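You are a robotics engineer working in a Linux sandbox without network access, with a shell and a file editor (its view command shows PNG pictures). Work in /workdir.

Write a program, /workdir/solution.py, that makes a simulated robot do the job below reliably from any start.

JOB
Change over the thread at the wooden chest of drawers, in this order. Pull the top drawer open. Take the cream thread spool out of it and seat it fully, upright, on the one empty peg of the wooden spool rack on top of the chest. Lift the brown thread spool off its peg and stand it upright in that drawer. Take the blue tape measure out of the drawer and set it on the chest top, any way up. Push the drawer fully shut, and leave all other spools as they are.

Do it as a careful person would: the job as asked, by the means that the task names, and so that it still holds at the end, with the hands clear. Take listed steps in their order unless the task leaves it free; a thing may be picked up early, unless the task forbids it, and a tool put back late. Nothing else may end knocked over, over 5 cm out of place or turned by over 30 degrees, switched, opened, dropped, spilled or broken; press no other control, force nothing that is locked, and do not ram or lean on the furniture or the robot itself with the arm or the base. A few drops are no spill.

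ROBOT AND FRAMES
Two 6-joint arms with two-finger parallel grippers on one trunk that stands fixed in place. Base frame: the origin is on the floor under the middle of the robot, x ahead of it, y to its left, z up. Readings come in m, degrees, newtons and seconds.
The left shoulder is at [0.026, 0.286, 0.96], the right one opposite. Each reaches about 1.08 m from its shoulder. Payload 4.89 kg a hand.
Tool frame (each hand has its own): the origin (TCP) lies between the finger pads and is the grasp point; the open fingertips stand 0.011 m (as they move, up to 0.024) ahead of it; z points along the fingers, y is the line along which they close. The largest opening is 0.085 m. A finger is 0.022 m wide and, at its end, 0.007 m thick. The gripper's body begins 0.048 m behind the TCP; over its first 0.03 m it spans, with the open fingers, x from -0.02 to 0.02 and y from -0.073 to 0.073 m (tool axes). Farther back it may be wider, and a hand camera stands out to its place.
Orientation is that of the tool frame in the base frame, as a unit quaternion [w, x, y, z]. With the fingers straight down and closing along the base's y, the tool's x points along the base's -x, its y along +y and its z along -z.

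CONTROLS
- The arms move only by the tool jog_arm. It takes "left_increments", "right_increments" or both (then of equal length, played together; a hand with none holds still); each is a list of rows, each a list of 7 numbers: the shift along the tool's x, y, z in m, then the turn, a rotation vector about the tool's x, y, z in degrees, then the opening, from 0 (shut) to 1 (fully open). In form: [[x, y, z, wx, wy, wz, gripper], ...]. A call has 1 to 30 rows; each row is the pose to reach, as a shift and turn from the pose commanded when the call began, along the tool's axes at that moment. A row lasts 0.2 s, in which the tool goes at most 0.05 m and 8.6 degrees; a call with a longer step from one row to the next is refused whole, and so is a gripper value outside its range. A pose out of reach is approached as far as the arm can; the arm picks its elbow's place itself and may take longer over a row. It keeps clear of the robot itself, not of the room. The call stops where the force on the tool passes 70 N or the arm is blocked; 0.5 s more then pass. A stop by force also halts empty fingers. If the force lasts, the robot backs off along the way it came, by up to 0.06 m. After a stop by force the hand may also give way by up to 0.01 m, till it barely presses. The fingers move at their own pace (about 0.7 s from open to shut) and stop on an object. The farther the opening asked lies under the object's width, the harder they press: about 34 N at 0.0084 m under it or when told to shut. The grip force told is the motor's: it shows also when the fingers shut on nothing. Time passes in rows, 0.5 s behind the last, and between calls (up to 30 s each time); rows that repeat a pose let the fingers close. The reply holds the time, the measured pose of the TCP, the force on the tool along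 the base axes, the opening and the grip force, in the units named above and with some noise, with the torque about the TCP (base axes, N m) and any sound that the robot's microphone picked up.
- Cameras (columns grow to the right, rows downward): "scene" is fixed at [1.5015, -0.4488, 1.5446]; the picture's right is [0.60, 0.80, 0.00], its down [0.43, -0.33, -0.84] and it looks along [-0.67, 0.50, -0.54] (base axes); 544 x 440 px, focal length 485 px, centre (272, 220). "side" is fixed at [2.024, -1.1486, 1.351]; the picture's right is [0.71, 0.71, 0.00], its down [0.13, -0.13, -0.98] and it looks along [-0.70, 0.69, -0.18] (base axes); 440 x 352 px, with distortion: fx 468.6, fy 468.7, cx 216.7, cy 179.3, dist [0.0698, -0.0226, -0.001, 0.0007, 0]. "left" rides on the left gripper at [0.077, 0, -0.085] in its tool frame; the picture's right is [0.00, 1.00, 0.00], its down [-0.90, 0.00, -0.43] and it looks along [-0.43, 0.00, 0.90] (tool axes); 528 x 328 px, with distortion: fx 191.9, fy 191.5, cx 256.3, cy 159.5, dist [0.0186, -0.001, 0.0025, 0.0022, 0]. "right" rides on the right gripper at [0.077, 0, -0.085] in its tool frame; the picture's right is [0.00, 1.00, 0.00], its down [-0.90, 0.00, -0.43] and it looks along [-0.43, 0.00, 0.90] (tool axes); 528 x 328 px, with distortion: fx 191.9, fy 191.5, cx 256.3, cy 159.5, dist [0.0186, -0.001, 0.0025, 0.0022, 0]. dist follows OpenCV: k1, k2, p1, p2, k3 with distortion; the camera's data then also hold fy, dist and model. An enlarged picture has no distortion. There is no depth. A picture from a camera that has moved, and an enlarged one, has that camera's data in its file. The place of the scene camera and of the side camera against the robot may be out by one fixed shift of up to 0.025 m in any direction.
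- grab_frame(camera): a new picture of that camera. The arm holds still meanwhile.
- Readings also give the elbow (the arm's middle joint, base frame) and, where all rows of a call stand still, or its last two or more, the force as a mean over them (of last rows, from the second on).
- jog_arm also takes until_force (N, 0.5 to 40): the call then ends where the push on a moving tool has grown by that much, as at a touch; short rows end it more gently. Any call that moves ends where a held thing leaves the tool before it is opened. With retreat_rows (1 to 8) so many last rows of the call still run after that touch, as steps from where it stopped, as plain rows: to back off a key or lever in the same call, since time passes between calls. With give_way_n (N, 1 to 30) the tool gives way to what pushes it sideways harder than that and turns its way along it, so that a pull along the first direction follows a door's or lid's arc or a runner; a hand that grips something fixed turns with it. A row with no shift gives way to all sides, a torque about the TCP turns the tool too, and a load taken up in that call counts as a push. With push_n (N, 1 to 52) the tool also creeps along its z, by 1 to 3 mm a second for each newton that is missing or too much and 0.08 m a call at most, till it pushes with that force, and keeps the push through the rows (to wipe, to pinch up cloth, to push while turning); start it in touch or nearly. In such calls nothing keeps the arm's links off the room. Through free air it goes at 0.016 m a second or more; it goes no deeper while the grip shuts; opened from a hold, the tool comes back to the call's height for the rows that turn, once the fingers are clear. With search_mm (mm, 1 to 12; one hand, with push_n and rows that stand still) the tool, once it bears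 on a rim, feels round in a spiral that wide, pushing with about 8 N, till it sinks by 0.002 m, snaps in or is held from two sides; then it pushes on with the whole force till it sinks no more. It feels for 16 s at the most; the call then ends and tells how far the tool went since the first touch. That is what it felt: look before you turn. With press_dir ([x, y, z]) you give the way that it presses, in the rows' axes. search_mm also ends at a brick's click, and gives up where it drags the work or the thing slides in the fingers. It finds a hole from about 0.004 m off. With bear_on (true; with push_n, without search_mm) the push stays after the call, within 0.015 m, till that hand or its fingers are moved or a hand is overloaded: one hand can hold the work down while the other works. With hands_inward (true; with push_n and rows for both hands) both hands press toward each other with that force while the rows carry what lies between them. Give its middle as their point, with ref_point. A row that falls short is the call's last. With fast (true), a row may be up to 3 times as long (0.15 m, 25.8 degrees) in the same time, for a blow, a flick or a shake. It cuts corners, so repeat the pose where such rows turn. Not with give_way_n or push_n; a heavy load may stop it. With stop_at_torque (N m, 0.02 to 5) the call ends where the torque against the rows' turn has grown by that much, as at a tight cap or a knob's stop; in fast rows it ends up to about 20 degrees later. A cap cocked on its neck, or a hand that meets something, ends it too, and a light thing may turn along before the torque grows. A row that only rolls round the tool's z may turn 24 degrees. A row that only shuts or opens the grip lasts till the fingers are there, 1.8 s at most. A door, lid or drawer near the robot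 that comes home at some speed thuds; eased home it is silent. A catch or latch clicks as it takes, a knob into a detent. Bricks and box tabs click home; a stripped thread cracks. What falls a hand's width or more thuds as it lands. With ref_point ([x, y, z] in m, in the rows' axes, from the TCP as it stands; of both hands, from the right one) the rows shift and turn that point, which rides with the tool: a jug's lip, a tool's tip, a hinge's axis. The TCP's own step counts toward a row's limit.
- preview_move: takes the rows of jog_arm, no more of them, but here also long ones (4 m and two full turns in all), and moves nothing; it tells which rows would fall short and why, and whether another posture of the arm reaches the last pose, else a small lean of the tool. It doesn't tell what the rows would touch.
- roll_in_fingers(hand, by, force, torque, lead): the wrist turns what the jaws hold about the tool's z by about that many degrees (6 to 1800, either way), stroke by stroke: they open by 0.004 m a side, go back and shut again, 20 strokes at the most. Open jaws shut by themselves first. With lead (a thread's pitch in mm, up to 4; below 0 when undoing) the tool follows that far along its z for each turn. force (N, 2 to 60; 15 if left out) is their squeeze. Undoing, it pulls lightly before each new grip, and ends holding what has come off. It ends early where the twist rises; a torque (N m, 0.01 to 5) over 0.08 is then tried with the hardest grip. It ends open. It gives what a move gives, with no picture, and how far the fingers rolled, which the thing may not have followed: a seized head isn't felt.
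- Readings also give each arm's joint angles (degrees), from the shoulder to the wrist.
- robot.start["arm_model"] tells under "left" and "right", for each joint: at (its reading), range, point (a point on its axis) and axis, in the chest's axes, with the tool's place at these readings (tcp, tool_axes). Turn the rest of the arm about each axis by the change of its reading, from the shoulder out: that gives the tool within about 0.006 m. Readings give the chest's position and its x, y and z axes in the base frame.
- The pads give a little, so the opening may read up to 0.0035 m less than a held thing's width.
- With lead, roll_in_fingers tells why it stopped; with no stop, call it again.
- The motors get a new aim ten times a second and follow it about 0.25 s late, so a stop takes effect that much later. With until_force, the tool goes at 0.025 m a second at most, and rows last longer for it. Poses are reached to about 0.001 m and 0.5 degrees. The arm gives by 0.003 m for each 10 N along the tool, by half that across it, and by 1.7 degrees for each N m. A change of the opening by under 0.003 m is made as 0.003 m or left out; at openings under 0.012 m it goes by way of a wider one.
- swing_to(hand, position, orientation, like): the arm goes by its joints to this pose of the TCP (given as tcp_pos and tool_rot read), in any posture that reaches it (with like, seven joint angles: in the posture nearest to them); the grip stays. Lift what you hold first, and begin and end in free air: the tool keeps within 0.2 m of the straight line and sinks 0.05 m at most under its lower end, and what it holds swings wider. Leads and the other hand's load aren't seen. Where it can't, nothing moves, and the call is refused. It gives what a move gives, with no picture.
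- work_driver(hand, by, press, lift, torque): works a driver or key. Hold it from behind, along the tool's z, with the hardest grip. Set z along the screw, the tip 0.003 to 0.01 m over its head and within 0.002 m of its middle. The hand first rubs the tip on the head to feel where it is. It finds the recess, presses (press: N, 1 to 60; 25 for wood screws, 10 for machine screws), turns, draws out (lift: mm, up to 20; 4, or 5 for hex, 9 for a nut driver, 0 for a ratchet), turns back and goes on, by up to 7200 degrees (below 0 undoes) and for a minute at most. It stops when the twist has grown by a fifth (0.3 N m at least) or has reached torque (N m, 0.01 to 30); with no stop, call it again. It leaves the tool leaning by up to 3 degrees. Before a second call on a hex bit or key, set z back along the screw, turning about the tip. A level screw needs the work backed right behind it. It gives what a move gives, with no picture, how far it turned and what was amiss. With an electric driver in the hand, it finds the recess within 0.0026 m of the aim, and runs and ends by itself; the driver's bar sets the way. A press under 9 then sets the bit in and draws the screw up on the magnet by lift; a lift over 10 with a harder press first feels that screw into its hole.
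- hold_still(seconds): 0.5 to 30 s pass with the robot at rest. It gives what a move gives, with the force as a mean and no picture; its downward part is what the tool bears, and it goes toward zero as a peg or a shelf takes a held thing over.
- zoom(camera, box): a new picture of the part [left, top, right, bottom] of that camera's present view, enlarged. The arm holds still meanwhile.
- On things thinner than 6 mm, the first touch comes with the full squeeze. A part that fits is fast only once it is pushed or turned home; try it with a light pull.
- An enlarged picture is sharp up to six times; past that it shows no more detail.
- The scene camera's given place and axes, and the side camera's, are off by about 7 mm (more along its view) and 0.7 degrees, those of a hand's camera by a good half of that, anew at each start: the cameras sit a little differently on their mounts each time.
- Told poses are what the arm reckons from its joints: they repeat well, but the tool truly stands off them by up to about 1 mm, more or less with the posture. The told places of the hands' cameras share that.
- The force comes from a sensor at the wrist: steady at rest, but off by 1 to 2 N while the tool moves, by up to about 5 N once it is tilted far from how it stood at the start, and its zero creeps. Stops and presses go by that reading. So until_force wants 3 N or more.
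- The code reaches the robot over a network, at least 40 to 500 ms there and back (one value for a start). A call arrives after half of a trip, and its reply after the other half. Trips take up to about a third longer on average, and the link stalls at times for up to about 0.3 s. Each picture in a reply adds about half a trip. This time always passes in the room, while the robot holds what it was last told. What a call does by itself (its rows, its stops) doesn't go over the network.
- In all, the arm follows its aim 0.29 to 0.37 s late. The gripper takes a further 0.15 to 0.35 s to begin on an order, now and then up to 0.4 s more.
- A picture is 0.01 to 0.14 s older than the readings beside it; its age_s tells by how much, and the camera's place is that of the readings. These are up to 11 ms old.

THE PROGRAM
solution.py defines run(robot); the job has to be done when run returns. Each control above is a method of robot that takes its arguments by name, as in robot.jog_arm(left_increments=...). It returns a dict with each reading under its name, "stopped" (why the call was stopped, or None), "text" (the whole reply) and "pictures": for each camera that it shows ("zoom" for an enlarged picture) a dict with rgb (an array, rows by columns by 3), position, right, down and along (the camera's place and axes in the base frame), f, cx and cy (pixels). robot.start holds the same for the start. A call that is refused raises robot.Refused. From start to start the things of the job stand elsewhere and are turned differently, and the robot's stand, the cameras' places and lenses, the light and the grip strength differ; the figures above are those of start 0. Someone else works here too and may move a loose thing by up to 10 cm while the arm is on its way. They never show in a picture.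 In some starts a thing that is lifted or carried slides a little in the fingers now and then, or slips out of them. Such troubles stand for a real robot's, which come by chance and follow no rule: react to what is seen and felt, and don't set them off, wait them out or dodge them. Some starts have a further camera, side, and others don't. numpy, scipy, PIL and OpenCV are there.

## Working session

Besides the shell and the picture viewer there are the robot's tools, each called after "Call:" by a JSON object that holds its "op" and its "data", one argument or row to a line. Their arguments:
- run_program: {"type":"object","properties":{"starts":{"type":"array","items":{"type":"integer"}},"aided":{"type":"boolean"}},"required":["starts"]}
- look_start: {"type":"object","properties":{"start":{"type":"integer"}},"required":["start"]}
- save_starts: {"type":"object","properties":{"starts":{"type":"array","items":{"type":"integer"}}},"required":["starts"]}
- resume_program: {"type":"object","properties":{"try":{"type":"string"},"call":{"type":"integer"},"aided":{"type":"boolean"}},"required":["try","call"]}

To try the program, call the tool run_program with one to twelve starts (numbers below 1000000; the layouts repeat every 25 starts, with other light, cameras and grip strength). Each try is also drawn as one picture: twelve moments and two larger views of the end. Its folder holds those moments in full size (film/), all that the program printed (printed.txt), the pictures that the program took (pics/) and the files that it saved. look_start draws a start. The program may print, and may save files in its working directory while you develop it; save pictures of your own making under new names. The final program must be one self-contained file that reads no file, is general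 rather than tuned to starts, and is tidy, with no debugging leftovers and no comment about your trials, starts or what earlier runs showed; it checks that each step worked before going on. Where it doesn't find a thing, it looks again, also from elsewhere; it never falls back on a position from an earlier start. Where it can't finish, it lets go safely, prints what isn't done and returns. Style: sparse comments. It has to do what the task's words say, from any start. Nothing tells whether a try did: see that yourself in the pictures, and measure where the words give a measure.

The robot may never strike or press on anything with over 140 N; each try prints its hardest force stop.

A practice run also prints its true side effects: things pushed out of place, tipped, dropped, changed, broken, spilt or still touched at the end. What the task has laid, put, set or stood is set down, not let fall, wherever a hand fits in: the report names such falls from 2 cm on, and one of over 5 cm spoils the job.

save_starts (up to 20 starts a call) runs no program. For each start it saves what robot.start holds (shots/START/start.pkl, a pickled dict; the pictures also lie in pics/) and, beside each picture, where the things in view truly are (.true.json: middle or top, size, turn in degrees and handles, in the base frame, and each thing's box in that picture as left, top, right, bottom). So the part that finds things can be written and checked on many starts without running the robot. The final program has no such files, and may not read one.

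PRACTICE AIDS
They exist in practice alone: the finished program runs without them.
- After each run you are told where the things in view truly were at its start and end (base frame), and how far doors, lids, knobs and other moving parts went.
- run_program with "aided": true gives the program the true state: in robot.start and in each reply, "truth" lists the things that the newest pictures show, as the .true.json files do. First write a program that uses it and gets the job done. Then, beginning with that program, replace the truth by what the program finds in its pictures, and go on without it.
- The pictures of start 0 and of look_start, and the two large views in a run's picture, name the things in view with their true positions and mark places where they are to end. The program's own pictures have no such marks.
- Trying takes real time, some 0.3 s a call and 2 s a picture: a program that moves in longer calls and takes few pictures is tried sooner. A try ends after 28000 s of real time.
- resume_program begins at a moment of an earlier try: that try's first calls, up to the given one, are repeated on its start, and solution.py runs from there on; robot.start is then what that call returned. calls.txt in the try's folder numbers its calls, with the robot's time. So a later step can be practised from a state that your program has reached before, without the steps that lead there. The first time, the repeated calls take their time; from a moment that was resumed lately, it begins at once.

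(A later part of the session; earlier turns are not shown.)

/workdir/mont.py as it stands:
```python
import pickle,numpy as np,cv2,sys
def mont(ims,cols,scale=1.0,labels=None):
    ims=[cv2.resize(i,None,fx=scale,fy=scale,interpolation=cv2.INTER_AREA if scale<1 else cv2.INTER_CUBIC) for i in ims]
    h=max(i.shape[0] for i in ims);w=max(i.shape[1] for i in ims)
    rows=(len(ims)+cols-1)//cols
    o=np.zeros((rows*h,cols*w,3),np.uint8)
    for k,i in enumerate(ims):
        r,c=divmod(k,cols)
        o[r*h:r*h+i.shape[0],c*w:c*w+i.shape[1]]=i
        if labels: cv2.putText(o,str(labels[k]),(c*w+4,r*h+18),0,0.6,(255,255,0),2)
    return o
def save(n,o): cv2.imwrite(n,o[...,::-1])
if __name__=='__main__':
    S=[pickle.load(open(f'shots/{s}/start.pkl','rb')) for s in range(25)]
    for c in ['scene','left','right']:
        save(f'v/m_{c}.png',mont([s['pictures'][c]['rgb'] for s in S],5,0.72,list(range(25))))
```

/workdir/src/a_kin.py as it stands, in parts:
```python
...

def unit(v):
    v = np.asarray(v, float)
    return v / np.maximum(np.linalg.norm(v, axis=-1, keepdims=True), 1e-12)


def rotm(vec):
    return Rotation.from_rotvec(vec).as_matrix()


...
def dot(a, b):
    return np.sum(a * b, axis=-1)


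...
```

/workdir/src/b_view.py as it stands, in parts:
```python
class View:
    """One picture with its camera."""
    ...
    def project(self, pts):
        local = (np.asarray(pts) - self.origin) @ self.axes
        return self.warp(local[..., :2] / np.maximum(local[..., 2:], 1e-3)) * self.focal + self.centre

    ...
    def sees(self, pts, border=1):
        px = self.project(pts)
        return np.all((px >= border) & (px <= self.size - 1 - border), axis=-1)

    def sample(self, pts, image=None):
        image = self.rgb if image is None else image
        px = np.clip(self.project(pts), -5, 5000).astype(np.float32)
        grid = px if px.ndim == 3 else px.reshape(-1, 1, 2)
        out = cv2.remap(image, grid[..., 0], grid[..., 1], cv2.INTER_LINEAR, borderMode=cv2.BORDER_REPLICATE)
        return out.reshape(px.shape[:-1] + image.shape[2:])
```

```bash
cd /workdir; cat > src/0_const.py <<'E'
"""Thread changeover at a chest of drawers."""
import heapq
import itertools
import math

import cv2
import numpy as np
from scipy.optimize import least_squares
from scipy.spatial.transform import Rotation

UP = np.array([0.0, 0.0, 1.0])
FULL_GAP = 0.085
PIXEL_MIDDLE = 0.5
EYE = np.array([0.077, 0.0, -0.085])

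# Sizes of the furniture and the things; the chest's own axes are u (along the front) and v (toward the back).
TOP_HALF, TOP_Z = np.array([0.4, 0.225]), 0.95
FRONT_V, TRAVEL = -0.215, 0.343
KNOB_U, KNOB_V, KNOB_Z, KNOB_WIDTH = 0.201, -0.238, 0.831, 0.034
INSIDE_U, INSIDE_V, FLOOR_Z, RIM_Z = 0.348, (-0.187, 0.175), 0.769, 0.892
SPOOL_R, SPOOL_H, BORE_R, REEL_H = 0.0145, 0.054, 0.0042, 0.043
RACK_HALF, RACK_Z, PEG_H = (0.05, 0.14), 0.962, 0.038
PEGS = np.array([(u, v, 0.0) for u in (-0.023, 0.023) for v in np.arange(-2, 3) * 0.052])
TAPE_SIZE = np.array([0.072, 0.032, 0.067])


class Trouble(Exception):
    """A step did not go as it should."""
E
python3 - <<'E'
s=open('/workdir/src/a_kin.py').read()
open('/workdir/src/a_kin_full.py','w').write(s)
open('/workdir/src/a_kin.py','w').write('\n\n'+s[s.index('def unit'):])
E
cat > src/d_chest.py <<'E'


class Frame:
    """A place and a turn on the floor."""

    def __init__(self, x, y, yaw):
        self.origin, self.yaw = np.array([x, y, 0.0]), yaw
        self.axes = rotm(UP * yaw)

    def at(self, *pts):
        return self.origin + np.asarray(pts[0] if len(pts) == 1 else pts, float) @ self.axes.T

    def local(self, pts):
        return (np.asarray(pts) - self.origin) @ self.axes


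def plane_grid(frame, half, z, step):
    u, v = (np.arange(-round(h / step), round(h / step) + 1) * step for h in half)
    return frame.at(np.stack([*np.meshgrid(u, v), np.full((len(v), len(u)), z)], -1))


def warmth_and_light(rgb):
    log = np.log(cv2.GaussianBlur(rgb.astype(np.float32), (0, 0), 0.7) + 12)
    return np.dstack([log[..., 0] - log[..., 2], log[..., 1]])


def search_chest(view):
    """The rectangle of the top's size whose rim best parts bright wood from its surroundings."""
    feature, step = warmth_and_light(view.rgb), 0.008
    middle = view.hit(view.size / 2, UP * TOP_Z)
    nu, nv = np.round(TOP_HALF / step).astype(int)
    best = (-1.0, None)
    for yaw in np.radians(np.arange(0, 180, 1.5)):
        frame = Frame(*middle[:2], yaw)
        grid = plane_grid(frame, (1.0, 1.0), TOP_Z, step)
        f, seen = view.sample(grid, feature), view.sees(grid)
        score = 0
        for axis, reach, length in ((1, nu, nv), (0, nv, nu)):
            valid = np.roll(seen, 1, axis) & np.roll(seen, -1, axis)
            rise = np.clip((np.roll(f, -1, axis) - np.roll(f, 1, axis)) / (0.2, 0.4), -1, 1) * valid[..., None]
            rise = cv2.blur(rise, (1, 2 * length) if axis else (2 * length, 1), borderType=cv2.BORDER_CONSTANT)
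            for sign in (1, -1):
                score = score + np.roll(np.sqrt(np.maximum(sign * rise, 0).sum(-1)), sign * reach, axis)
        warm = np.clip((f[..., 0] - np.percentile(feature[..., 0], 95) + 0.3) / 0.15, 0, 1)
        score = score * cv2.blur(np.where(seen, warm, 0.6), (2 * nu, 2 * nv))
        at = np.unravel_index(np.argmax(score), score.shape)
        if score[at] > best[0]:
            best = (float(score[at]), Frame(*grid[at][:2], yaw))
    score, chest = best
    if chest.local(view.origin)[1] > 0:
        chest = Frame(*chest.origin[:2], chest.yaw - math.pi)
    return chest, score


def fit_chest(chest, views, reach):
    """Refines the chest's place on the rim of its top; also tells how many points of the rim agree."""
    rim, out = [], []
    for axis, sign in itertools.product((0, 1), (-1, 1)):
        for t in np.arange(-TOP_HALF[1 - axis] + 0.03, TOP_HALF[1 - axis] - 0.02, 0.015):
            p = np.array([t, t, TOP_Z])
            p[axis] = sign * TOP_HALF[axis]
            rim.append(p)
            out.append(np.eye(3)[axis] * sign)
    rim, out = np.array(rim), np.array(out)
    features, misses = [warmth_and_light(view.rgb) for view in views], []
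    for span in (reach, reach / 2, 0.006):
        offsets = np.arange(-span - 0.004, span + 0.0041, 0.0005)
        found, index = [], []
        for view, feature in zip(views, features):
            lines = chest.at(rim[:, None] + offsets[:, None] * out[:, None])
            along = np.cross(UP, out) @ chest.axes.T
            f = np.mean([view.sample(lines + d * along[:, None], feature) for d in (-0.005, 0, 0.005)], 0)
            drop = np.maximum((f[:, :-6] - f[:, 6:]) / (0.2, 0.4), 0).sum(-1)
            peak = drop.argmax(1)
            good = view.sees(lines).all(1) & (drop.max(1) > 0.2) & (f[..., 1].min(1) > f[:, 0, 1] - 1.3)
            good &= f[:, 0, 0] > np.percentile(feature[..., 0], 95) - 0.45
            found.append(lines[np.arange(len(rim)), peak + 3][good])
            index.append(np.flatnonzero(good))
        found, index = np.concatenate(found), np.concatenate(index)
        start = np.array([*chest.origin[:2], chest.yaw])

        def misfit(x):
            return np.r_[dot(Frame(*x).local(found) - rim[index], out[index]), (x - start) * 0.05]

        fit = least_squares(misfit, start, loss="cauchy", f_scale=span / 5)
        chest, misses = Frame(*fit.x), np.abs(fit.fun[:-3])
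    return chest, [int(np.sum((misses < 0.003) & (out[index, axis] != 0))) for axis in (0, 1)]


def find_discs(view, frame, half, z):
    """Pixels of the middles of the white spool ends that lie about at height z, with their level of white."""
    span = np.linalg.norm(frame.at(0, 0, z) - view.origin) / view.focal[0]
    step = float(np.clip(span * 0.8, 0.0006, 0.001))
    grid = plane_grid(frame, half, z, step)
    pale = cv2.GaussianBlur(view.rgb.astype(np.float32), (0, 0), max(0.4 * step / span, 0.3)).min(2)
    flat = view.sample(grid, pale)
    n = round(0.018 / step)
    radius = np.hypot(*np.mgrid[-n:n + 1, -n:n + 1]) * step

    def ring(image, low, high):
        kernel = ((radius >= low) & (radius <= high)).astype(np.float32)
        return cv2.filter2D(image, -1, kernel / kernel.sum())

    white = ring(flat, 0.0065, 0.0115)
    rough = np.sqrt(np.maximum(ring(flat * flat, 0.0065, 0.0115) - white ** 2, 0))
    score = (white - ring(flat, 0, 0.003) - 2 * rough) / (white + 10)
    score *= white > 0.97 * ring(flat, 0.0155, 0.018)
    peaks = (score > 0.1) & (score == cv2.dilate(score, np.ones((n, n)))) & (white > 0.45 * np.percentile(pale, 99))
    discs = []
    for row, col in np.argwhere(peaks):
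        middle = centre_bore(view, pale, grid[row, col], np.eye(3))
        if middle is not None:
            discs.append(view.project(middle))
    return np.reshape(discs, (-1, 2))


def centre_bore(view, pale, middle, axes):
    """Centres a point on the bore in a spool's end, in the plane of the first two axes; None if there is no bore."""
    turn = np.arange(32) * math.pi / 16
    spokes = np.outer(np.cos(turn), axes[:, 0]) + np.outer(np.sin(turn), axes[:, 1])
    radii = np.arange(0.0005, 0.0105, 0.0001)
    for _ in range(3):
        pts = middle + spokes[:, None] * radii[:, None]
        if not view.sees(pts).all():
            return None
        level = view.sample(pts, pale)
        white, dark = np.median(level[:, -25:]), level[:, :35].min(1, keepdims=True)
        if np.median(dark) > 0.85 * white or np.percentile(level[:, -25:], 8) < 0.75 * white:
            return None
        share = np.clip((white - level) / np.maximum(white - dark, 1), 0, 1)
        share[np.arange(len(radii)) < level[:, :35].argmin(1)[:, None]] = 1
        edge = radii[0] + np.clip((share - 0.25) / 0.5, 0, 1).sum(1) * 0.0001
        middle = middle + 2 * np.mean(edge[:, None] * spokes, 0)
    return middle if 0.0028 < edge.mean() < 0.0058 and edge.std() < 0.0009 else None


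def fit_rack(tops, prior_yaw):
    """The rack's frame from the tops of the spools on it, and the peg of each (-1: none)."""
    if len(tops) < 5:
        return None, None
    tops = np.asarray(tops) * (1, 1, 0)
    best = (0, None)
    for a, b in itertools.combinations(tops, 2):
        if abs(np.linalg.norm(b - a) - 0.104) > 0.008:
            continue
        yaw = math.atan2(*(b - a)[1::-1]) - math.pi / 2
        yaw = prior_yaw + (yaw - prior_yaw + math.pi / 2) % math.pi - math.pi / 2
        for peg in PEGS:
            frame = Frame(*((a + b) / 2 - rotm(UP * yaw) @ peg)[:2], yaw)
            miss = np.linalg.norm(tops[:, None] - frame.at(PEGS), axis=2).min(0)
            votes = np.sum(np.maximum(1 - (miss / 0.014) ** 2, 0))
            if votes > best[0]:
                best = (votes, frame)
    if best[0] < 4:
        return None, None
    return settle_rack(best[1], tops)


def settle_rack(rack, tops):
    miss = np.linalg.norm((tops[:, None] - rack.at(PEGS))[..., :2], axis=2)
    pegs = np.where(miss.min(1) < 0.012, miss.argmin(1), -1)
    on, start = pegs >= 0, np.array([*rack.origin[:2], rack.yaw])

    def misfit(x):
        return np.r_[(Frame(*x).at(PEGS[pegs[on]]) - tops[on])[:, :2].ravel(), (x - start) * 0.01]

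    return Frame(*least_squares(misfit, start, loss="soft_l1", f_scale=0.0007).x), pegs
E
cat > lib.py <<'E'
import glob,pickle,json,time
for _f in ('0_const','a_kin','b_view','c_world','d_chest','e_things','f_arm','g_job'):
    try: _s=open(f'/workdir/src/{_f}.py').read()
    except FileNotFoundError: continue
    exec(compile(_s,_f,'exec'))
from mont import mont,save
np.set_printoptions(precision=4,suppress=True,linewidth=200)
def truth(s):
    T={}
    for f in glob.glob(f'/workdir/shots/{s}/pics/*.true.json'):
        for t in json.load(open(f))['things']: T[t['name']]=t
    return T
def true_chest(s):
    t=truth(s%25)['notions chest top']; return Frame(*t['top'][:2],math.radians(t['yaw']))
def start(s): return pickle.load(open(f'/workdir/shots/{s}/start.pkl','rb'))
STARTS=sorted(int(d.split('/')[-1]) for d in glob.glob('/workdir/shots/*'))
def wrap(a): return (a+math.pi)%(2*math.pi)-math.pi
E
cat > t7.py <<'E'
from lib import *
for s in STARTS:
    st=start(s); v=View(st['pictures']['scene']); T=true_chest(s); t0=time.time()
    c,sc=search_chest(v); c2,n=fit_chest(c,[v],0.025); t1=time.time()
    d=find_discs(v,c2,TOP_HALF+0.03,RACK_Z+SPOOL_H)
    r,pegs=fit_rack(v.hit(d,UP*(RACK_Z+SPOOL_H)),c2.yaw)
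    print(s,round(sc,2),(T.local(c.origin)[:2]*1000).round(),round(math.degrees(wrap(c.yaw-T.yaw)),1),'|',(T.local(c2.origin)[:2]*1000).round(),round(math.degrees(wrap(c2.yaw-T.yaw)),1),n,len(d),None if r is None else ((T.local(r.origin)[:2]-(-.25,-.085))*1000).round(),round(t1-t0,1),round(time.time()-t1,1))
E
python3 t7.py
```

```text
0 2.12 [ -46. -158.] -28.5 | [ -33. -159.] -29.1 [5, 43] 10 [-43.  30.] 6.1 0.5
1 3.97 [ -2. -38.] 0.0 | [  2. -35.] -0.3 [40, 50] 11 [  3. -28.] 6.1 0.4
2 3.38 [-38. -14.] 0.0 | [-44.  -9.] 0.2 [25, 49] 10 [-31.  -6.] 5.6 0.4
3 3.45 [-12.  18.] 0.0 | [-7. 23.] -0.6 [26, 50] 11 [-12.  20.] 5.7 0.4
4 3.68 [-14.  19.] 0.0 | [-10.  19.] -0.7 [23, 41] 11 [-15.  18.] 6.0 0.4
5 3.94 [-17.  11.] 0.0 | [-14.  10.] 0.4 [27, 94] 10 [-19.   9.] 6.1 0.5
6 2.42 [-20. -15.] -1.5 | [-19. -14.] -0.9 [34, 64] 9 [-18.  -8.] 6.0 0.4
7 3.01 [-1. 14.] 0.0 | [ 1. 12.] -0.2 [33, 89] 11 [-1. 16.] 5.9 0.4
8 2.98 [-17. -13.] 0.0 | [-12. -11.] 1.3 [19, 60] 10 [-14. -12.] 5.8 0.4
9 3.21 [16. 11.] 1.5 | [10. 15.] 0.9 [24, 57] 9 [14. 10.] 6.0 0.4
10 2.8 [3. 5.] 0.0 | [1. 9.] -0.0 [36, 92] 11 [ 1. 10.] 5.8 0.4
11 3.95 [ -7. -25.] 0.0 | [-13. -29.] 0.2 [27, 50] 10 [ -6. -24.] 6.2 0.4
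12 2.84 [ 3. 29.] 0.0 | [-1. 28.] -0.1 [28, 53] 11 [-0. 31.] 6.2 0.4
13 2.71 [-22.  18.] 1.5 | [-27.  23.] 0.6 [27, 46] 11 [-25.  16.] 6.0 0.4
14 3.07 [-11. -49.] 1.5 | [-16. -43.] 1.6 [27, 65] 10 [ -9. -35.] 5.8 0.4
15 2.61 [23. 13.] 0.0 | [30. 22.] 0.2 [24, 43] 11 [25. 14.] 5.7 0.4
16 3.05 [ 2. 22.] 1.5 | [-3. 30.] 0.9 [22, 57] 11 [ 0. 24.] 5.9 0.4
17 3.09 [-38. -31.] 0.0 | [-40. -26.] -0.7 [14, 61] 10 [-29. -19.] 6.1 0.4
18 3.26 [ 50. -32.] 1.5 | [ 49. -30.] 2.0 [17, 59] 12 [ 40. -31.] 5.7 0.4
19 3.69 [ 6. -5.] 0.0 | [ 6. -3.] 0.1 [34, 86] 10 [ 9. -2.] 5.7 0.4
20 3.79 [-5.  4.] 0.0 | [-4. -0.] 0.6 [48, 52] 11 [-2.  3.] 6.0 0.5
21 2.53 [-3. 26.] 1.5 | [-13.  20.] -2.5 [9, 26] 11 [-3. 24.] 6.1 0.5
22 2.85 [15. -4.] 0.0 | [12. -6.] -0.2 [31, 44] 12 [18.  1.] 5.5 0.4
23 3.65 [11. 10.] 0.0 | [12.  9.] -1.0 [48, 56] 6 [12. 17.] 5.7 0.4
24 3.86 [  5. -13.] 0.0 | [  1. -12.] -0.2 [29, 90] 11 [  6. -10.] 5.8 0.5
25 3.26 [  8. -15.] 0.0 | [ 13. -20.] -0.8 [27, 54] 11 [ 9. -2.] 6.1 0.4
26 2.24 [  20. -252.] 10.5 | [  26. -249.] 9.8 [23, 7] 5 None 5.8 0.4
30 4.1 [ -5. -28.] 0.0 | [ -1. -25.] 0.3 [21, 67] 11 [ -3. -21.] 5.7 0.4
31 4.05 [7. 4.] 0.0 | [13.  5.] 0.2 [27, 50] 11 [12.  9.] 6.1 0.4
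33 3.41 [-2. 74.] 0.0 | [ 2. 73.] -0.1 [27, 49] 10 [-10.  62.] 6.0 0.4
38 3.27 [20. -1.] -1.5 | [14. -5.] -0.1 [27, 44] 11 [15.  0.] 5.9 0.4
43 2.85 [17. 17.] 0.0 | [14. 17.] -1.0 [15, 86] 8 [15. 76.] 5.9 0.4
44 3.19 [-2. 15.] 0.0 | [-4. 14.] -0.0 [27, 83] 11 [-4. 15.] 5.7 0.4
46 3.91 [-15. -26.] 0.0 | [-14. -26.] -0.4 [54, 50] 10 [-15. -16.] 5.7 0.4
48 4.21 [ 5. 10.] 0.0 | [4. 9.] -0.5 [54, 94] 10 [ 5. 13.] 6.0 0.4
49 2.89 [-3.  1.] 0.0 | [-11.  -2.] -0.2 [26, 52] 8 [-9. -4.] 5.6 0.4
52 3.04 [-9. -7.] 0.0 | [-11.  -8.] -0.6 [25, 58] 11 [-7. -1.] 5.8 0.5
55 3.23 [ 23. -10.] 0.0 | [ 23. -15.] 0.7 [23, 71] 10 [17. -6.] 5.9 0.5
56 2.6 [17. 16.] -1.5 | [21. 15.] -0.8 [21, 68] 10 [12. 20.] 5.8 0.4
61 4.02 [-14.  11.] 0.0 | [-15.  15.] -0.3 [47, 89] 12 [-15.  17.] 5.1 0.4
63 2.99 [22. 28.] 0.0 | [14. 30.] 1.2 [23, 53] 11 [17. 22.] 5.7 0.4
68 4.11 [-2. 12.] 1.5 | [-1. 16.] 0.3 [54, 90] 11 [-1. 16.] 5.0 0.4
74 3.52 [-10.  14.] 0.0 | [-3. 10.] 0.0 [27, 98] 11 [-4.  9.] 5.4 0.4
81 3.01 [-50. -28.] 0.0 | [-50. -28.] 1.0 [26, 38] 11 [-33. -25.] 5.7 0.4
99 3.51 [ -2. -16.] 0.0 | [  0. -14.] -0.2 [54, 88] 11 [-1. -9.] 5.5 0.4
```

```bash
cd /workdir; cat > t8.py <<'E'
from lib import *
ims=[]
for s in (0,26,21,43,23,33):
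    v=View(start(s)['pictures']['scene']); f=warmth_and_light(v.rgb)
    im=v.rgb.copy(); T=true_chest(s)
    cv2.polylines(im,[v.project(T.at([(-.4,-.225,.95),(.4,-.225,.95),(.4,.225,.95),(-.4,.225,.95)])).astype('i4')],True,(0,255,0))
    for p in find_discs(v,T,TOP_HALF+0.06,RACK_Z+SPOOL_H): cv2.circle(im,tuple(p.round().astype(int).tolist()),2,(255,0,0),-1)
    ims+=[im,np.dstack([np.clip(f[...,0]*255,0,255).astype('u1')]*3)]
save('v/a.png',mont(ims,4,0.85))
E
python3 t8.py
```

```text
(no output)
```

View /workdir/v/a.png

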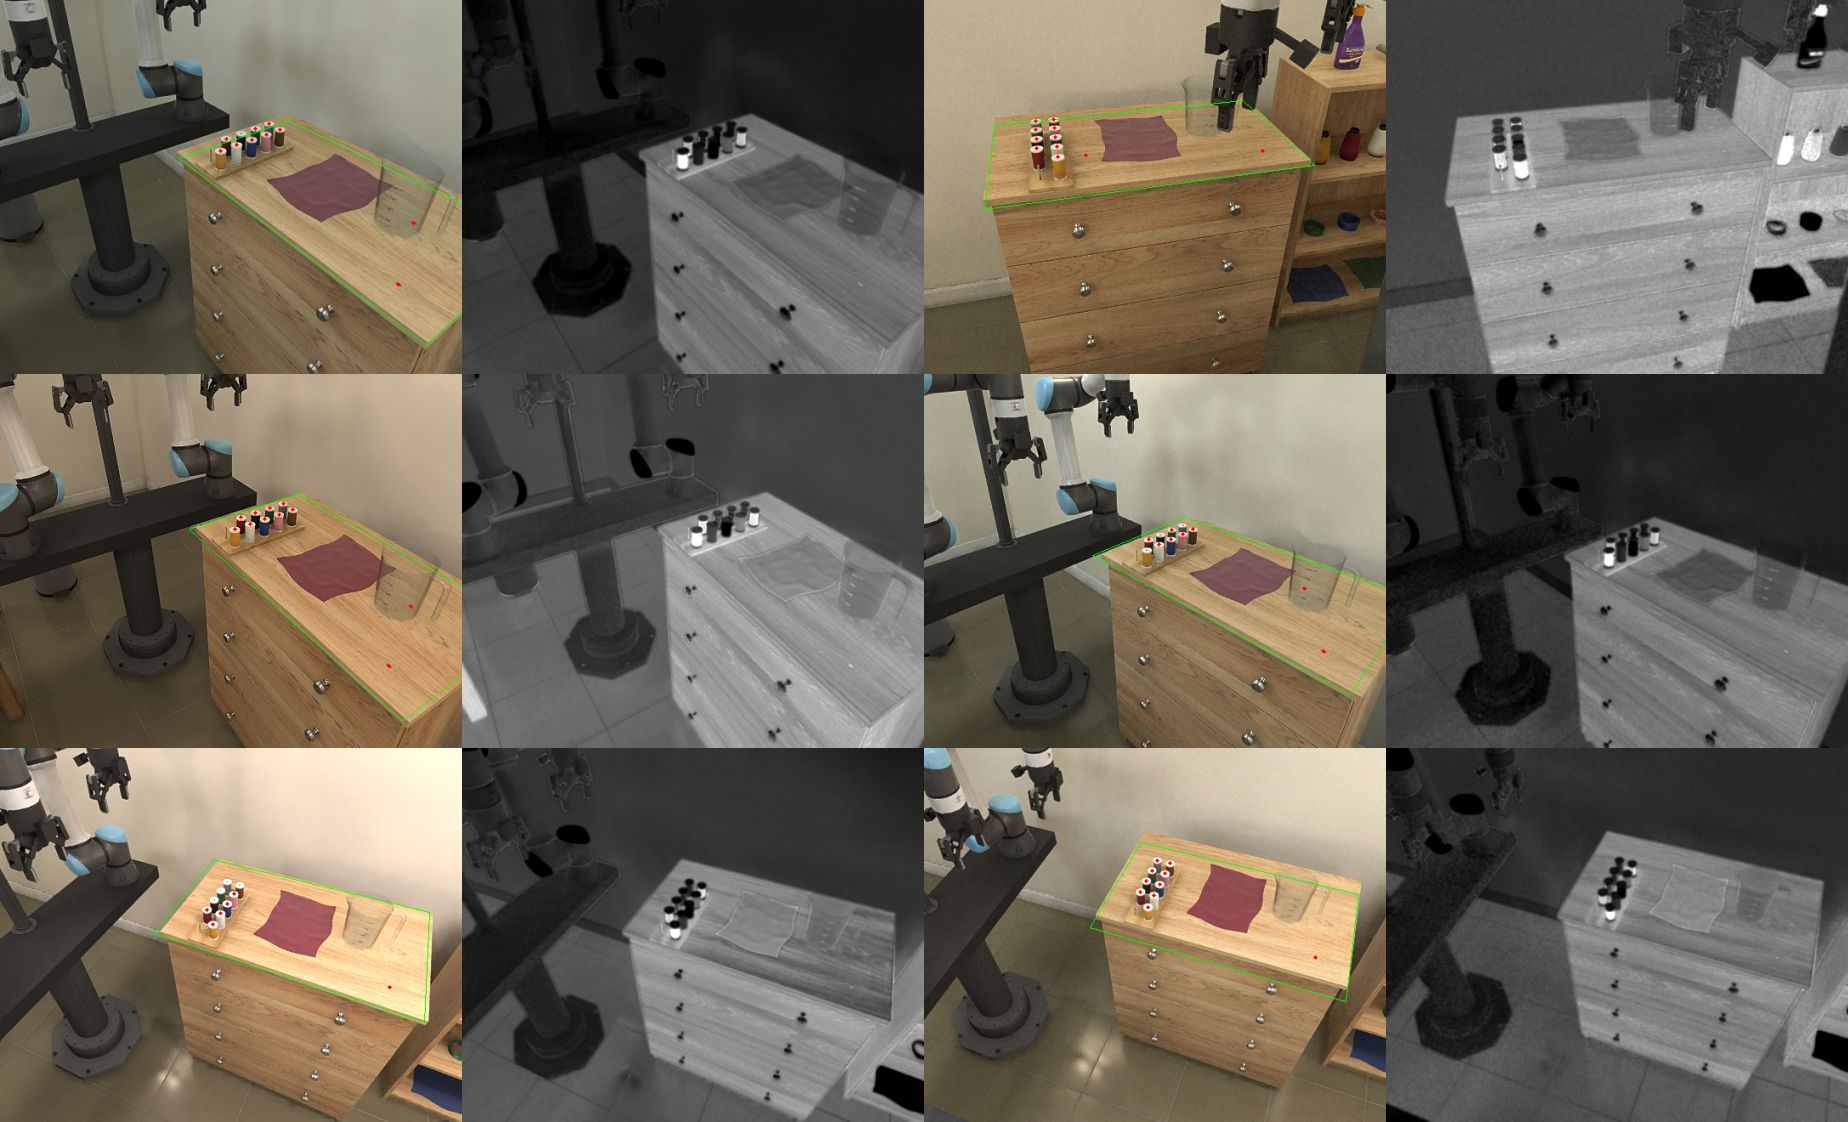

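```bash
cd /workdir; python3 - <<'E'
s=open('src/d_chest.py').read()
a=s.index('def search_chest'); b=s.index('def fit_chest')
new='''def wood_level(feature):
    """The warmth that parts wood from wall and floor."""
    warmth = feature[..., 0][feature[..., 1] > np.percentile(feature[..., 1], 40)]
    scaled = np.clip(warmth * 170 + 20, 0, 255).astype(np.uint8)
    return (cv2.threshold(scaled, 0, 255, cv2.THRESH_OTSU)[0] - 20) / 170


def search_chest(view, near=None):
    """The place where a chest would show as wood all over and its top would have the clearest rim."""
    feature, step = warmth_and_light(view.rgb), 0.01
    level = wood_level(feature)
    foreign = np.clip((level - feature[..., 0]) / 0.1, 0, 1) * np.where(feature[..., 1] > 4.25, 1, 0.3)
    middle = view.hit(view.size / 2, UP * TOP_Z) if near is None else near.origin
    yaws = np.radians(np.arange(0, 180, 2.5)) if near is None else near.yaw + np.radians(np.arange(-5, 5.1))
    slack = 0.55 if near is None else 0.11
    (nu, nv), n = np.round(TOP_HALF / step).astype(int), round(slack / step)
    best = (-1.0, None)
    for yaw in yaws:
        grid = plane_grid(Frame(*middle[:2], yaw), TOP_HALF + slack + 0.03, TOP_Z, step)
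        f, seen = view.sample(grid, feature), view.sees(grid)
        score = 0
        for axis, reach, length in ((1, nu, nv), (0, nv, nu)):
            valid = np.roll(seen, 1, axis) & np.roll(seen, -1, axis)
            rise = np.clip((np.roll(f, -1, axis) - np.roll(f, 1, axis)) / (0.2, 0.4), -1, 1) * valid[..., None]
            rise = cv2.blur(rise, (1, 2 * length) if axis else (2 * length, 1))
            for sign in (1, -1):
                score = score + np.roll(np.sqrt(np.maximum(sign * rise, 0).sum(-1)), sign * reach, axis)
        for drop in (0, 0.25, 0.5):
            pts = grid - UP * drop
            wrong = np.where(view.sees(pts), view.sample(pts, foreign.astype(np.float32)), 0.04)
            score = score * np.exp(-2 * cv2.blur(wrong, (2 * nu - 3, 2 * nv - 3)))
        mid = np.array(score.shape) // 2
        window = np.s_[mid[0] - n:mid[0] + n + 1, mid[1] - n:mid[1] + n + 1]
        at = np.unravel_index(np.argmax(score[window]), score[window].shape)
        if score[window][at] > best[0]:
            best = (float(score[window][at]), Frame(*grid[window][at][:2], yaw))
    score, chest = best
    if near is None and chest.local(view.origin)[1] > 0:
        chest = Frame(*chest.origin[:2], chest.yaw - math.pi)
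    return chest, score


'''
open('src/d_chest.py','w').write(s[:a]+new+s[b:])
E
cat > t7.py <<'E'
from lib import *
for s in STARTS:
    st=start(s); v=View(st['pictures']['scene']); T=true_chest(s); t0=time.time()
    c,sc=search_chest(v); t1=time.time()
    print(s,round(sc,2),(T.local(c.origin)[:2]*1000).round(),round(math.degrees(wrap(c.yaw-T.yaw)),1),end=' | ')
    v=View(st['pictures']['side']);c,sc=search_chest(v)
    print(round(sc,2),(T.local(c.origin)[:2]*1000).round(),round(math.degrees(wrap(c.yaw-T.yaw)),1),round(t1-t0,1))
E
python3 t7.py
```

```text
0 1.99 [ -44. -164.] -27.5 | 2.1 [ -4. -32.] 0.0 4.9
1 3.62 [ -2. -36.] 0.0 | 2.6 [7. 2.] 0.0 3.9
2 3.06 [-40. -12.] 0.0 | 2.01 [-20. -18.] 0.0 3.9
3 2.5 [-8. 22.] 0.0 | 2.41 [-18.  -0.] 0.0 3.5
4 3.07 [-16.  21.] 0.0 | 1.96 [806.  17.] 20.0 3.4
5 3.6 [-13.  11.] 0.0 | 2.32 [-17.   0.] 0.0 2.8
6 2.65 [-21. -20.] -2.5 | 1.77 [  76. -337.] 20.0 2.8
7 3.2 [-5. 12.] 0.0 | 2.61 [-17.  14.] 0.0 3.1
8 2.99 [-19. -11.] 0.0 | 2.34 [-7. 13.] 0.0 2.8
9 2.54 [14. 16.] 0.0 | 1.87 [  76. -222.] 17.5 2.8
10 3.0 [ 1. 13.] 0.0 | 2.08 [ 2. -2.] 0.0 2.8
11 3.52 [ -7. -27.] 0.0 | 2.2 [ -4. -17.] 0.0 3.1
12 2.97 [ 1. 33.] 0.0 | 1.78 [479.  81.] 10.0 2.7
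13 2.63 [-22.  18.] 0.0 | 2.18 [-35. -12.] -2.5 3.0
14 3.43 [ -7. -35.] 2.5 | 2.05 [ -91. -314.] -10.0 3.3
15 2.85 [25. 21.] 0.0 | 2.74 [ 8. 10.] 0.0 3.1
16 2.77 [ 6. 27.] 0.0 | 2.69 [-20.   9.] 0.0 3.0
17 2.8 [-34. -31.] 0.0 | 2.03 [-353. -459.] -105.0 3.6
18 3.24 [ 43. -29.] 0.0 | 2.56 [ 7. -0.] 0.0 3.8
19 3.71 [14. -5.] 0.0 | 2.26 [ 9. 16.] 0.0 2.8
20 3.24 [-3.  0.] 0.0 | 2.4 [-0.  9.] 0.0 2.7
21 2.52 [-1. 28.] 2.5 | 3.0 [10.  2.] 0.0 3.4
22 3.13 [15.  0.] 0.0 | 2.51 [5. 5.] 0.0 3.4
23 3.49 [7. 6.] 0.0 | 2.16 [10. 10.] 0.0 4.0
24 3.12 [  7. -11.] 0.0 | 2.4 [  7. -16.] 0.0 3.8
25 3.41 [ 12. -11.] 0.0 | 2.49 [-27.  10.] 0.0 3.8
26 2.35 [ 3. 54.] 0.0 | 2.9 [ -2. -24.] 0.0 4.5
30 4.02 [ -3. -24.] 0.0 | 2.45 [-17. -14.] 0.0 5.5
31 3.61 [11.  6.] 0.0 | 3.1 [7. 4.] 0.0 4.6
33 3.23 [-4. 68.] 0.0 | 2.13 [-15.  30.] 0.0 4.4
38 3.14 [25. -4.] 0.0 | 2.04 [ 13. -28.] 2.5 4.4
43 2.8 [19. 19.] 0.0 | 2.62 [ 7. 26.] 0.0 4.4
44 3.17 [ 2. 13.] 0.0 | 2.47 [-9. 34.] 0.0 4.2
46 3.77 [-15. -22.] 0.0 | 1.61 [ -16. -163.] -25.0 4.0
48 3.81 [-1. 12.] 0.0 | 1.65 [   2. -110.] -20.0 3.8
49 2.83 [-9. -7.] 0.0 | 2.25 [-19. -24.] 0.0 4.2
52 2.95 [-15.  -7.] 0.0 | 2.15 [ -58. -316.] -7.5 4.0
55 3.24 [ 27. -14.] 0.0 | 2.29 [ 1. 22.] 0.0 4.2
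56 2.84 [19. 16.] 0.0 | 3.31 [-3. 18.] 0.0 4.1
61 3.81 [-20.  17.] 0.0 | 2.12 [  34. -247.] 17.5 4.2
63 2.67 [24. 32.] 0.0 | 1.86 [17. -4.] 0.0 4.1
68 3.75 [ 2. 18.] 0.0 | 2.59 [17. 10.] 0.0 4.1
74 2.81 [-14.  12.] 0.0 | 2.65 [  9. -34.] 0.0 4.2
81 3.0 [-44. -28.] 0.0 | 2.82 [-21.  10.] 0.0 4.1
99 3.39 [ -4. -14.] 0.0 | 2.2 [-6. -4.] 0.0 4.1
```

```bash
cd /workdir; python3 - <<'E'
s=open('src/d_chest.py').read()
a=s.index('def search_chest'); b=s.index('def fit_chest')
new='''def search_chest(view, near=None):
    """The place where the chest's outline covers the most wood and the least of anything else, and the share of wood."""
    feature = warmth_and_light(view.rgb)
    wood = np.clip((feature[..., 0] - wood_level(feature)) / 0.08, -1.5, 1)
    wood = np.where(feature[..., 1] > 4.0, wood, -0.3)
    sums = np.pad(np.cumsum(wood, 1), ((0, 0), (1, 0)))
    corners = np.array([(u * TOP_HALF[0], v * TOP_HALF[1], TOP_Z) for u, v in ((-1, -1), (1, -1), (1, 1), (-1, 1))])
    corners = np.r_[corners, corners * (0.96, 0.96, 0.1)]
    ends = np.array([(i, i // 4 * 4 + (i + 1) % 4) for i in range(8)] + [(i, i + 4) for i in range(4)])
    rows = np.arange(2, view.size[1], 6)

    def cover(places):
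        c, s = np.cos(places[:, 2:]), np.sin(places[:, 2:])
        u, v, z = corners.T
        px = view.project(np.stack([places[:, :1] + c * u - s * v, places[:, 1:2] + s * u + c * v, z + 0 * c], -1))
        a, b = (px[:, ends[:, i], :, None].astype(np.float32) for i in (0, 1))
        t = (rows.astype(np.float32) - a[:, :, 1]) / (b[:, :, 1] - a[:, :, 1] + 1e-3)
        x, crosses = a[:, :, 0] + t * (b[:, :, 0] - a[:, :, 0]), (t >= 0) & (t <= 1)
        left = np.clip(np.where(crosses, x, 1e4).min(1), 0, view.size[0]).astype(int)
        right = np.maximum(np.clip(np.where(crosses, x, 0).max(1), 0, view.size[0]).astype(int), left)
        return (sums[rows, right] - sums[rows, left]).sum(1), (right - left).sum(1)

    def lattice(middle, shift, turn, counts):
        steps = [np.linspace(-r, r, n) for r, n in zip((shift, shift, turn), counts)]
        return middle + np.stack(np.meshgrid(*steps), -1).reshape(-1, 3)

    if near is None:
        places = lattice(np.r_[view.hit(view.size / 2, UP * TOP_Z)[:2], 0], 0.6, 1.5, (21, 21, 23))
    else:
        places = lattice(np.r_[near.origin[:2], near.yaw], 0.1, 0.1, (7, 7, 5))
    scores = np.concatenate([cover(part)[0] for part in np.array_split(places, 12)])
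    results = []
    for place in places[np.argsort(-scores)[:12 if near is None else 3]]:
        for size in (0.04, 0.03, 0.02, 0.01, 0.005):
            around = lattice(place, size, 2 * size, (5, 5, 5))
            score, area = cover(around)
            place = around[score.argmax()]
        results.append((score.max(), score.max() / max(area[score.argmax()], 1), *place))
    _, share, x, y, yaw = max(results)
    if near is None and Frame(x, y, yaw).local(view.origin)[1] > 0:
        yaw += math.pi
    return Frame(x, y, yaw), share


'''
open('src/d_chest.py','w').write(s[:a]+new+s[b:])
E
python3 t7.py
```

```text
0 0.9 [-46.  34.] 0.8 | 0.91 [-14.  -9.] -3.4 0.4
1 0.89 [  5. -45.] -1.6 | 0.86 [ 56. -99.] 19.8 0.4
2 0.9 [-28. -16.] -0.7 | 0.87 [ -80. -112.] -14.0 0.4
3 0.89 [-13.  18.] -1.3 | 0.92 [ 3. -1.] 6.5 0.4
4 0.91 [-10.  21.] 0.2 | 0.85 [-78. -82.] -19.3 0.4
5 0.92 [ 4. -4.] 0.1 | 0.92 [  88. -160.] -9.9 0.4
6 0.87 [  29. -166.] -30.0 | 0.89 [  85. -160.] -13.2 0.4
7 0.76 [  34. -123.] -31.3 | 0.81 [-15.  32.] -1.4 0.5
8 0.89 [-11.  -6.] 0.5 | 0.9 [  53. -192.] 10.9 0.4
9 0.89 [14. -1.] -1.8 | 0.88 [-59. -45.] -26.0 0.4
10 0.87 [10.  3.] -0.1 | 0.86 [ -66. -169.] -13.3 0.4
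11 0.91 [ 16. -32.] 0.1 | 0.92 [-4. -5.] -4.7 0.4
12 0.86 [  79. -218.] -16.0 | 0.88 [-9. 25.] 0.8 0.5
13 0.92 [-22.  23.] 0.4 | 0.86 [ -62. -230.] -10.8 0.5
14 0.84 [  66. -239.] -30.5 | 0.88 [ -51. -234.] -18.9 0.4
15 0.78 [  63. -170.] -31.1 | 0.92 [ 15. -11.] 1.0 0.4
16 0.9 [ 7. 23.] -0.2 | 0.9 [ 12. -73.] 14.7 0.4
17 0.87 [-53. -62.] -7.7 | 0.89 [ -81. -327.] -36.6 0.5
18 0.9 [ 43. -26.] 1.2 | 0.84 [  57. -105.] -15.4 0.5
19 0.89 [9. 3.] -0.7 | 0.84 [52. 26.] 0.7 0.4
20 0.89 [ 3. -6.] -0.2 | 0.86 [-86. -94.] -21.3 0.5
21 0.92 [-1. 30.] -0.6 | 0.92 [ 113. -158.] -7.6 0.4
22 0.77 [  52. -191.] -39.8 | 0.84 [ -97. -143.] -13.0 0.4
23 0.8 [ 67. -34.] 5.7 | 0.87 [20.  5.] -1.1 0.5
24 0.89 [ 10. -19.] -0.7 | 0.91 [ 12. -16.] 0.2 0.4
25 0.87 [ 44. -34.] -6.9 | 0.88 [-17.  17.] -0.7 0.5
26 0.84 [  71. -187.] -14.0 | 0.99 [ -97. -269.] 6.8 0.4
30 0.91 [ -3. -24.] -0.1 | 0.82 [ 103. -216.] 32.2 0.4
31 0.9 [17.  1.] -0.2 | 0.84 [16. 22.] -1.9 0.4
33 0.92 [ 8. 56.] 1.1 | 0.95 [ 100. -178.] -9.3 0.4
38 0.91 [ 40. -27.] -2.9 | 0.89 [-18.  11.] -4.7 0.5
43 0.88 [17. 24.] -0.8 | 0.92 [  57. -222.] -2.9 0.4
44 0.89 [-0. 18.] 0.0 | 0.9 [-9. 44.] -3.6 0.4
46 0.85 [105. -84.] -6.5 | 0.87 [-9. 11.] -0.6 0.4
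48 0.86 [122. -40.] -8.8 | 0.85 [-40.  41.] -0.7 0.5
49 0.87 [-36. -47.] -9.5 | 0.87 [ -9. -29.] -0.5 0.4
52 0.83 [ -8. -12.] -1.5 | 0.9 [ -24. -301.] -15.8 0.4
55 0.89 [ 22. -12.] 0.2 | 0.89 [-11.  39.] -1.9 0.5
56 0.86 [20.  5.] -1.9 | 0.75 [ 0. 22.] -0.0 0.4
61 0.87 [-10.  15.] 0.0 | 0.89 [  78. -224.] -1.5 0.4
63 0.89 [26. 14.] -0.4 | 0.9 [34.  6.] -2.6 0.4
68 0.9 [12. 11.] 0.9 | 0.81 [ 62. -92.] -16.1 0.4
74 0.88 [-6. 14.] 1.1 | 0.89 [ 24. -49.] 0.8 0.4
81 0.9 [-29. -41.] -0.9 | 0.88 [-18.  21.] -1.8 0.4
99 0.84 [  4. -12.] 0.7 | 0.87 [ 7. -4.] -1.4 0.5
```

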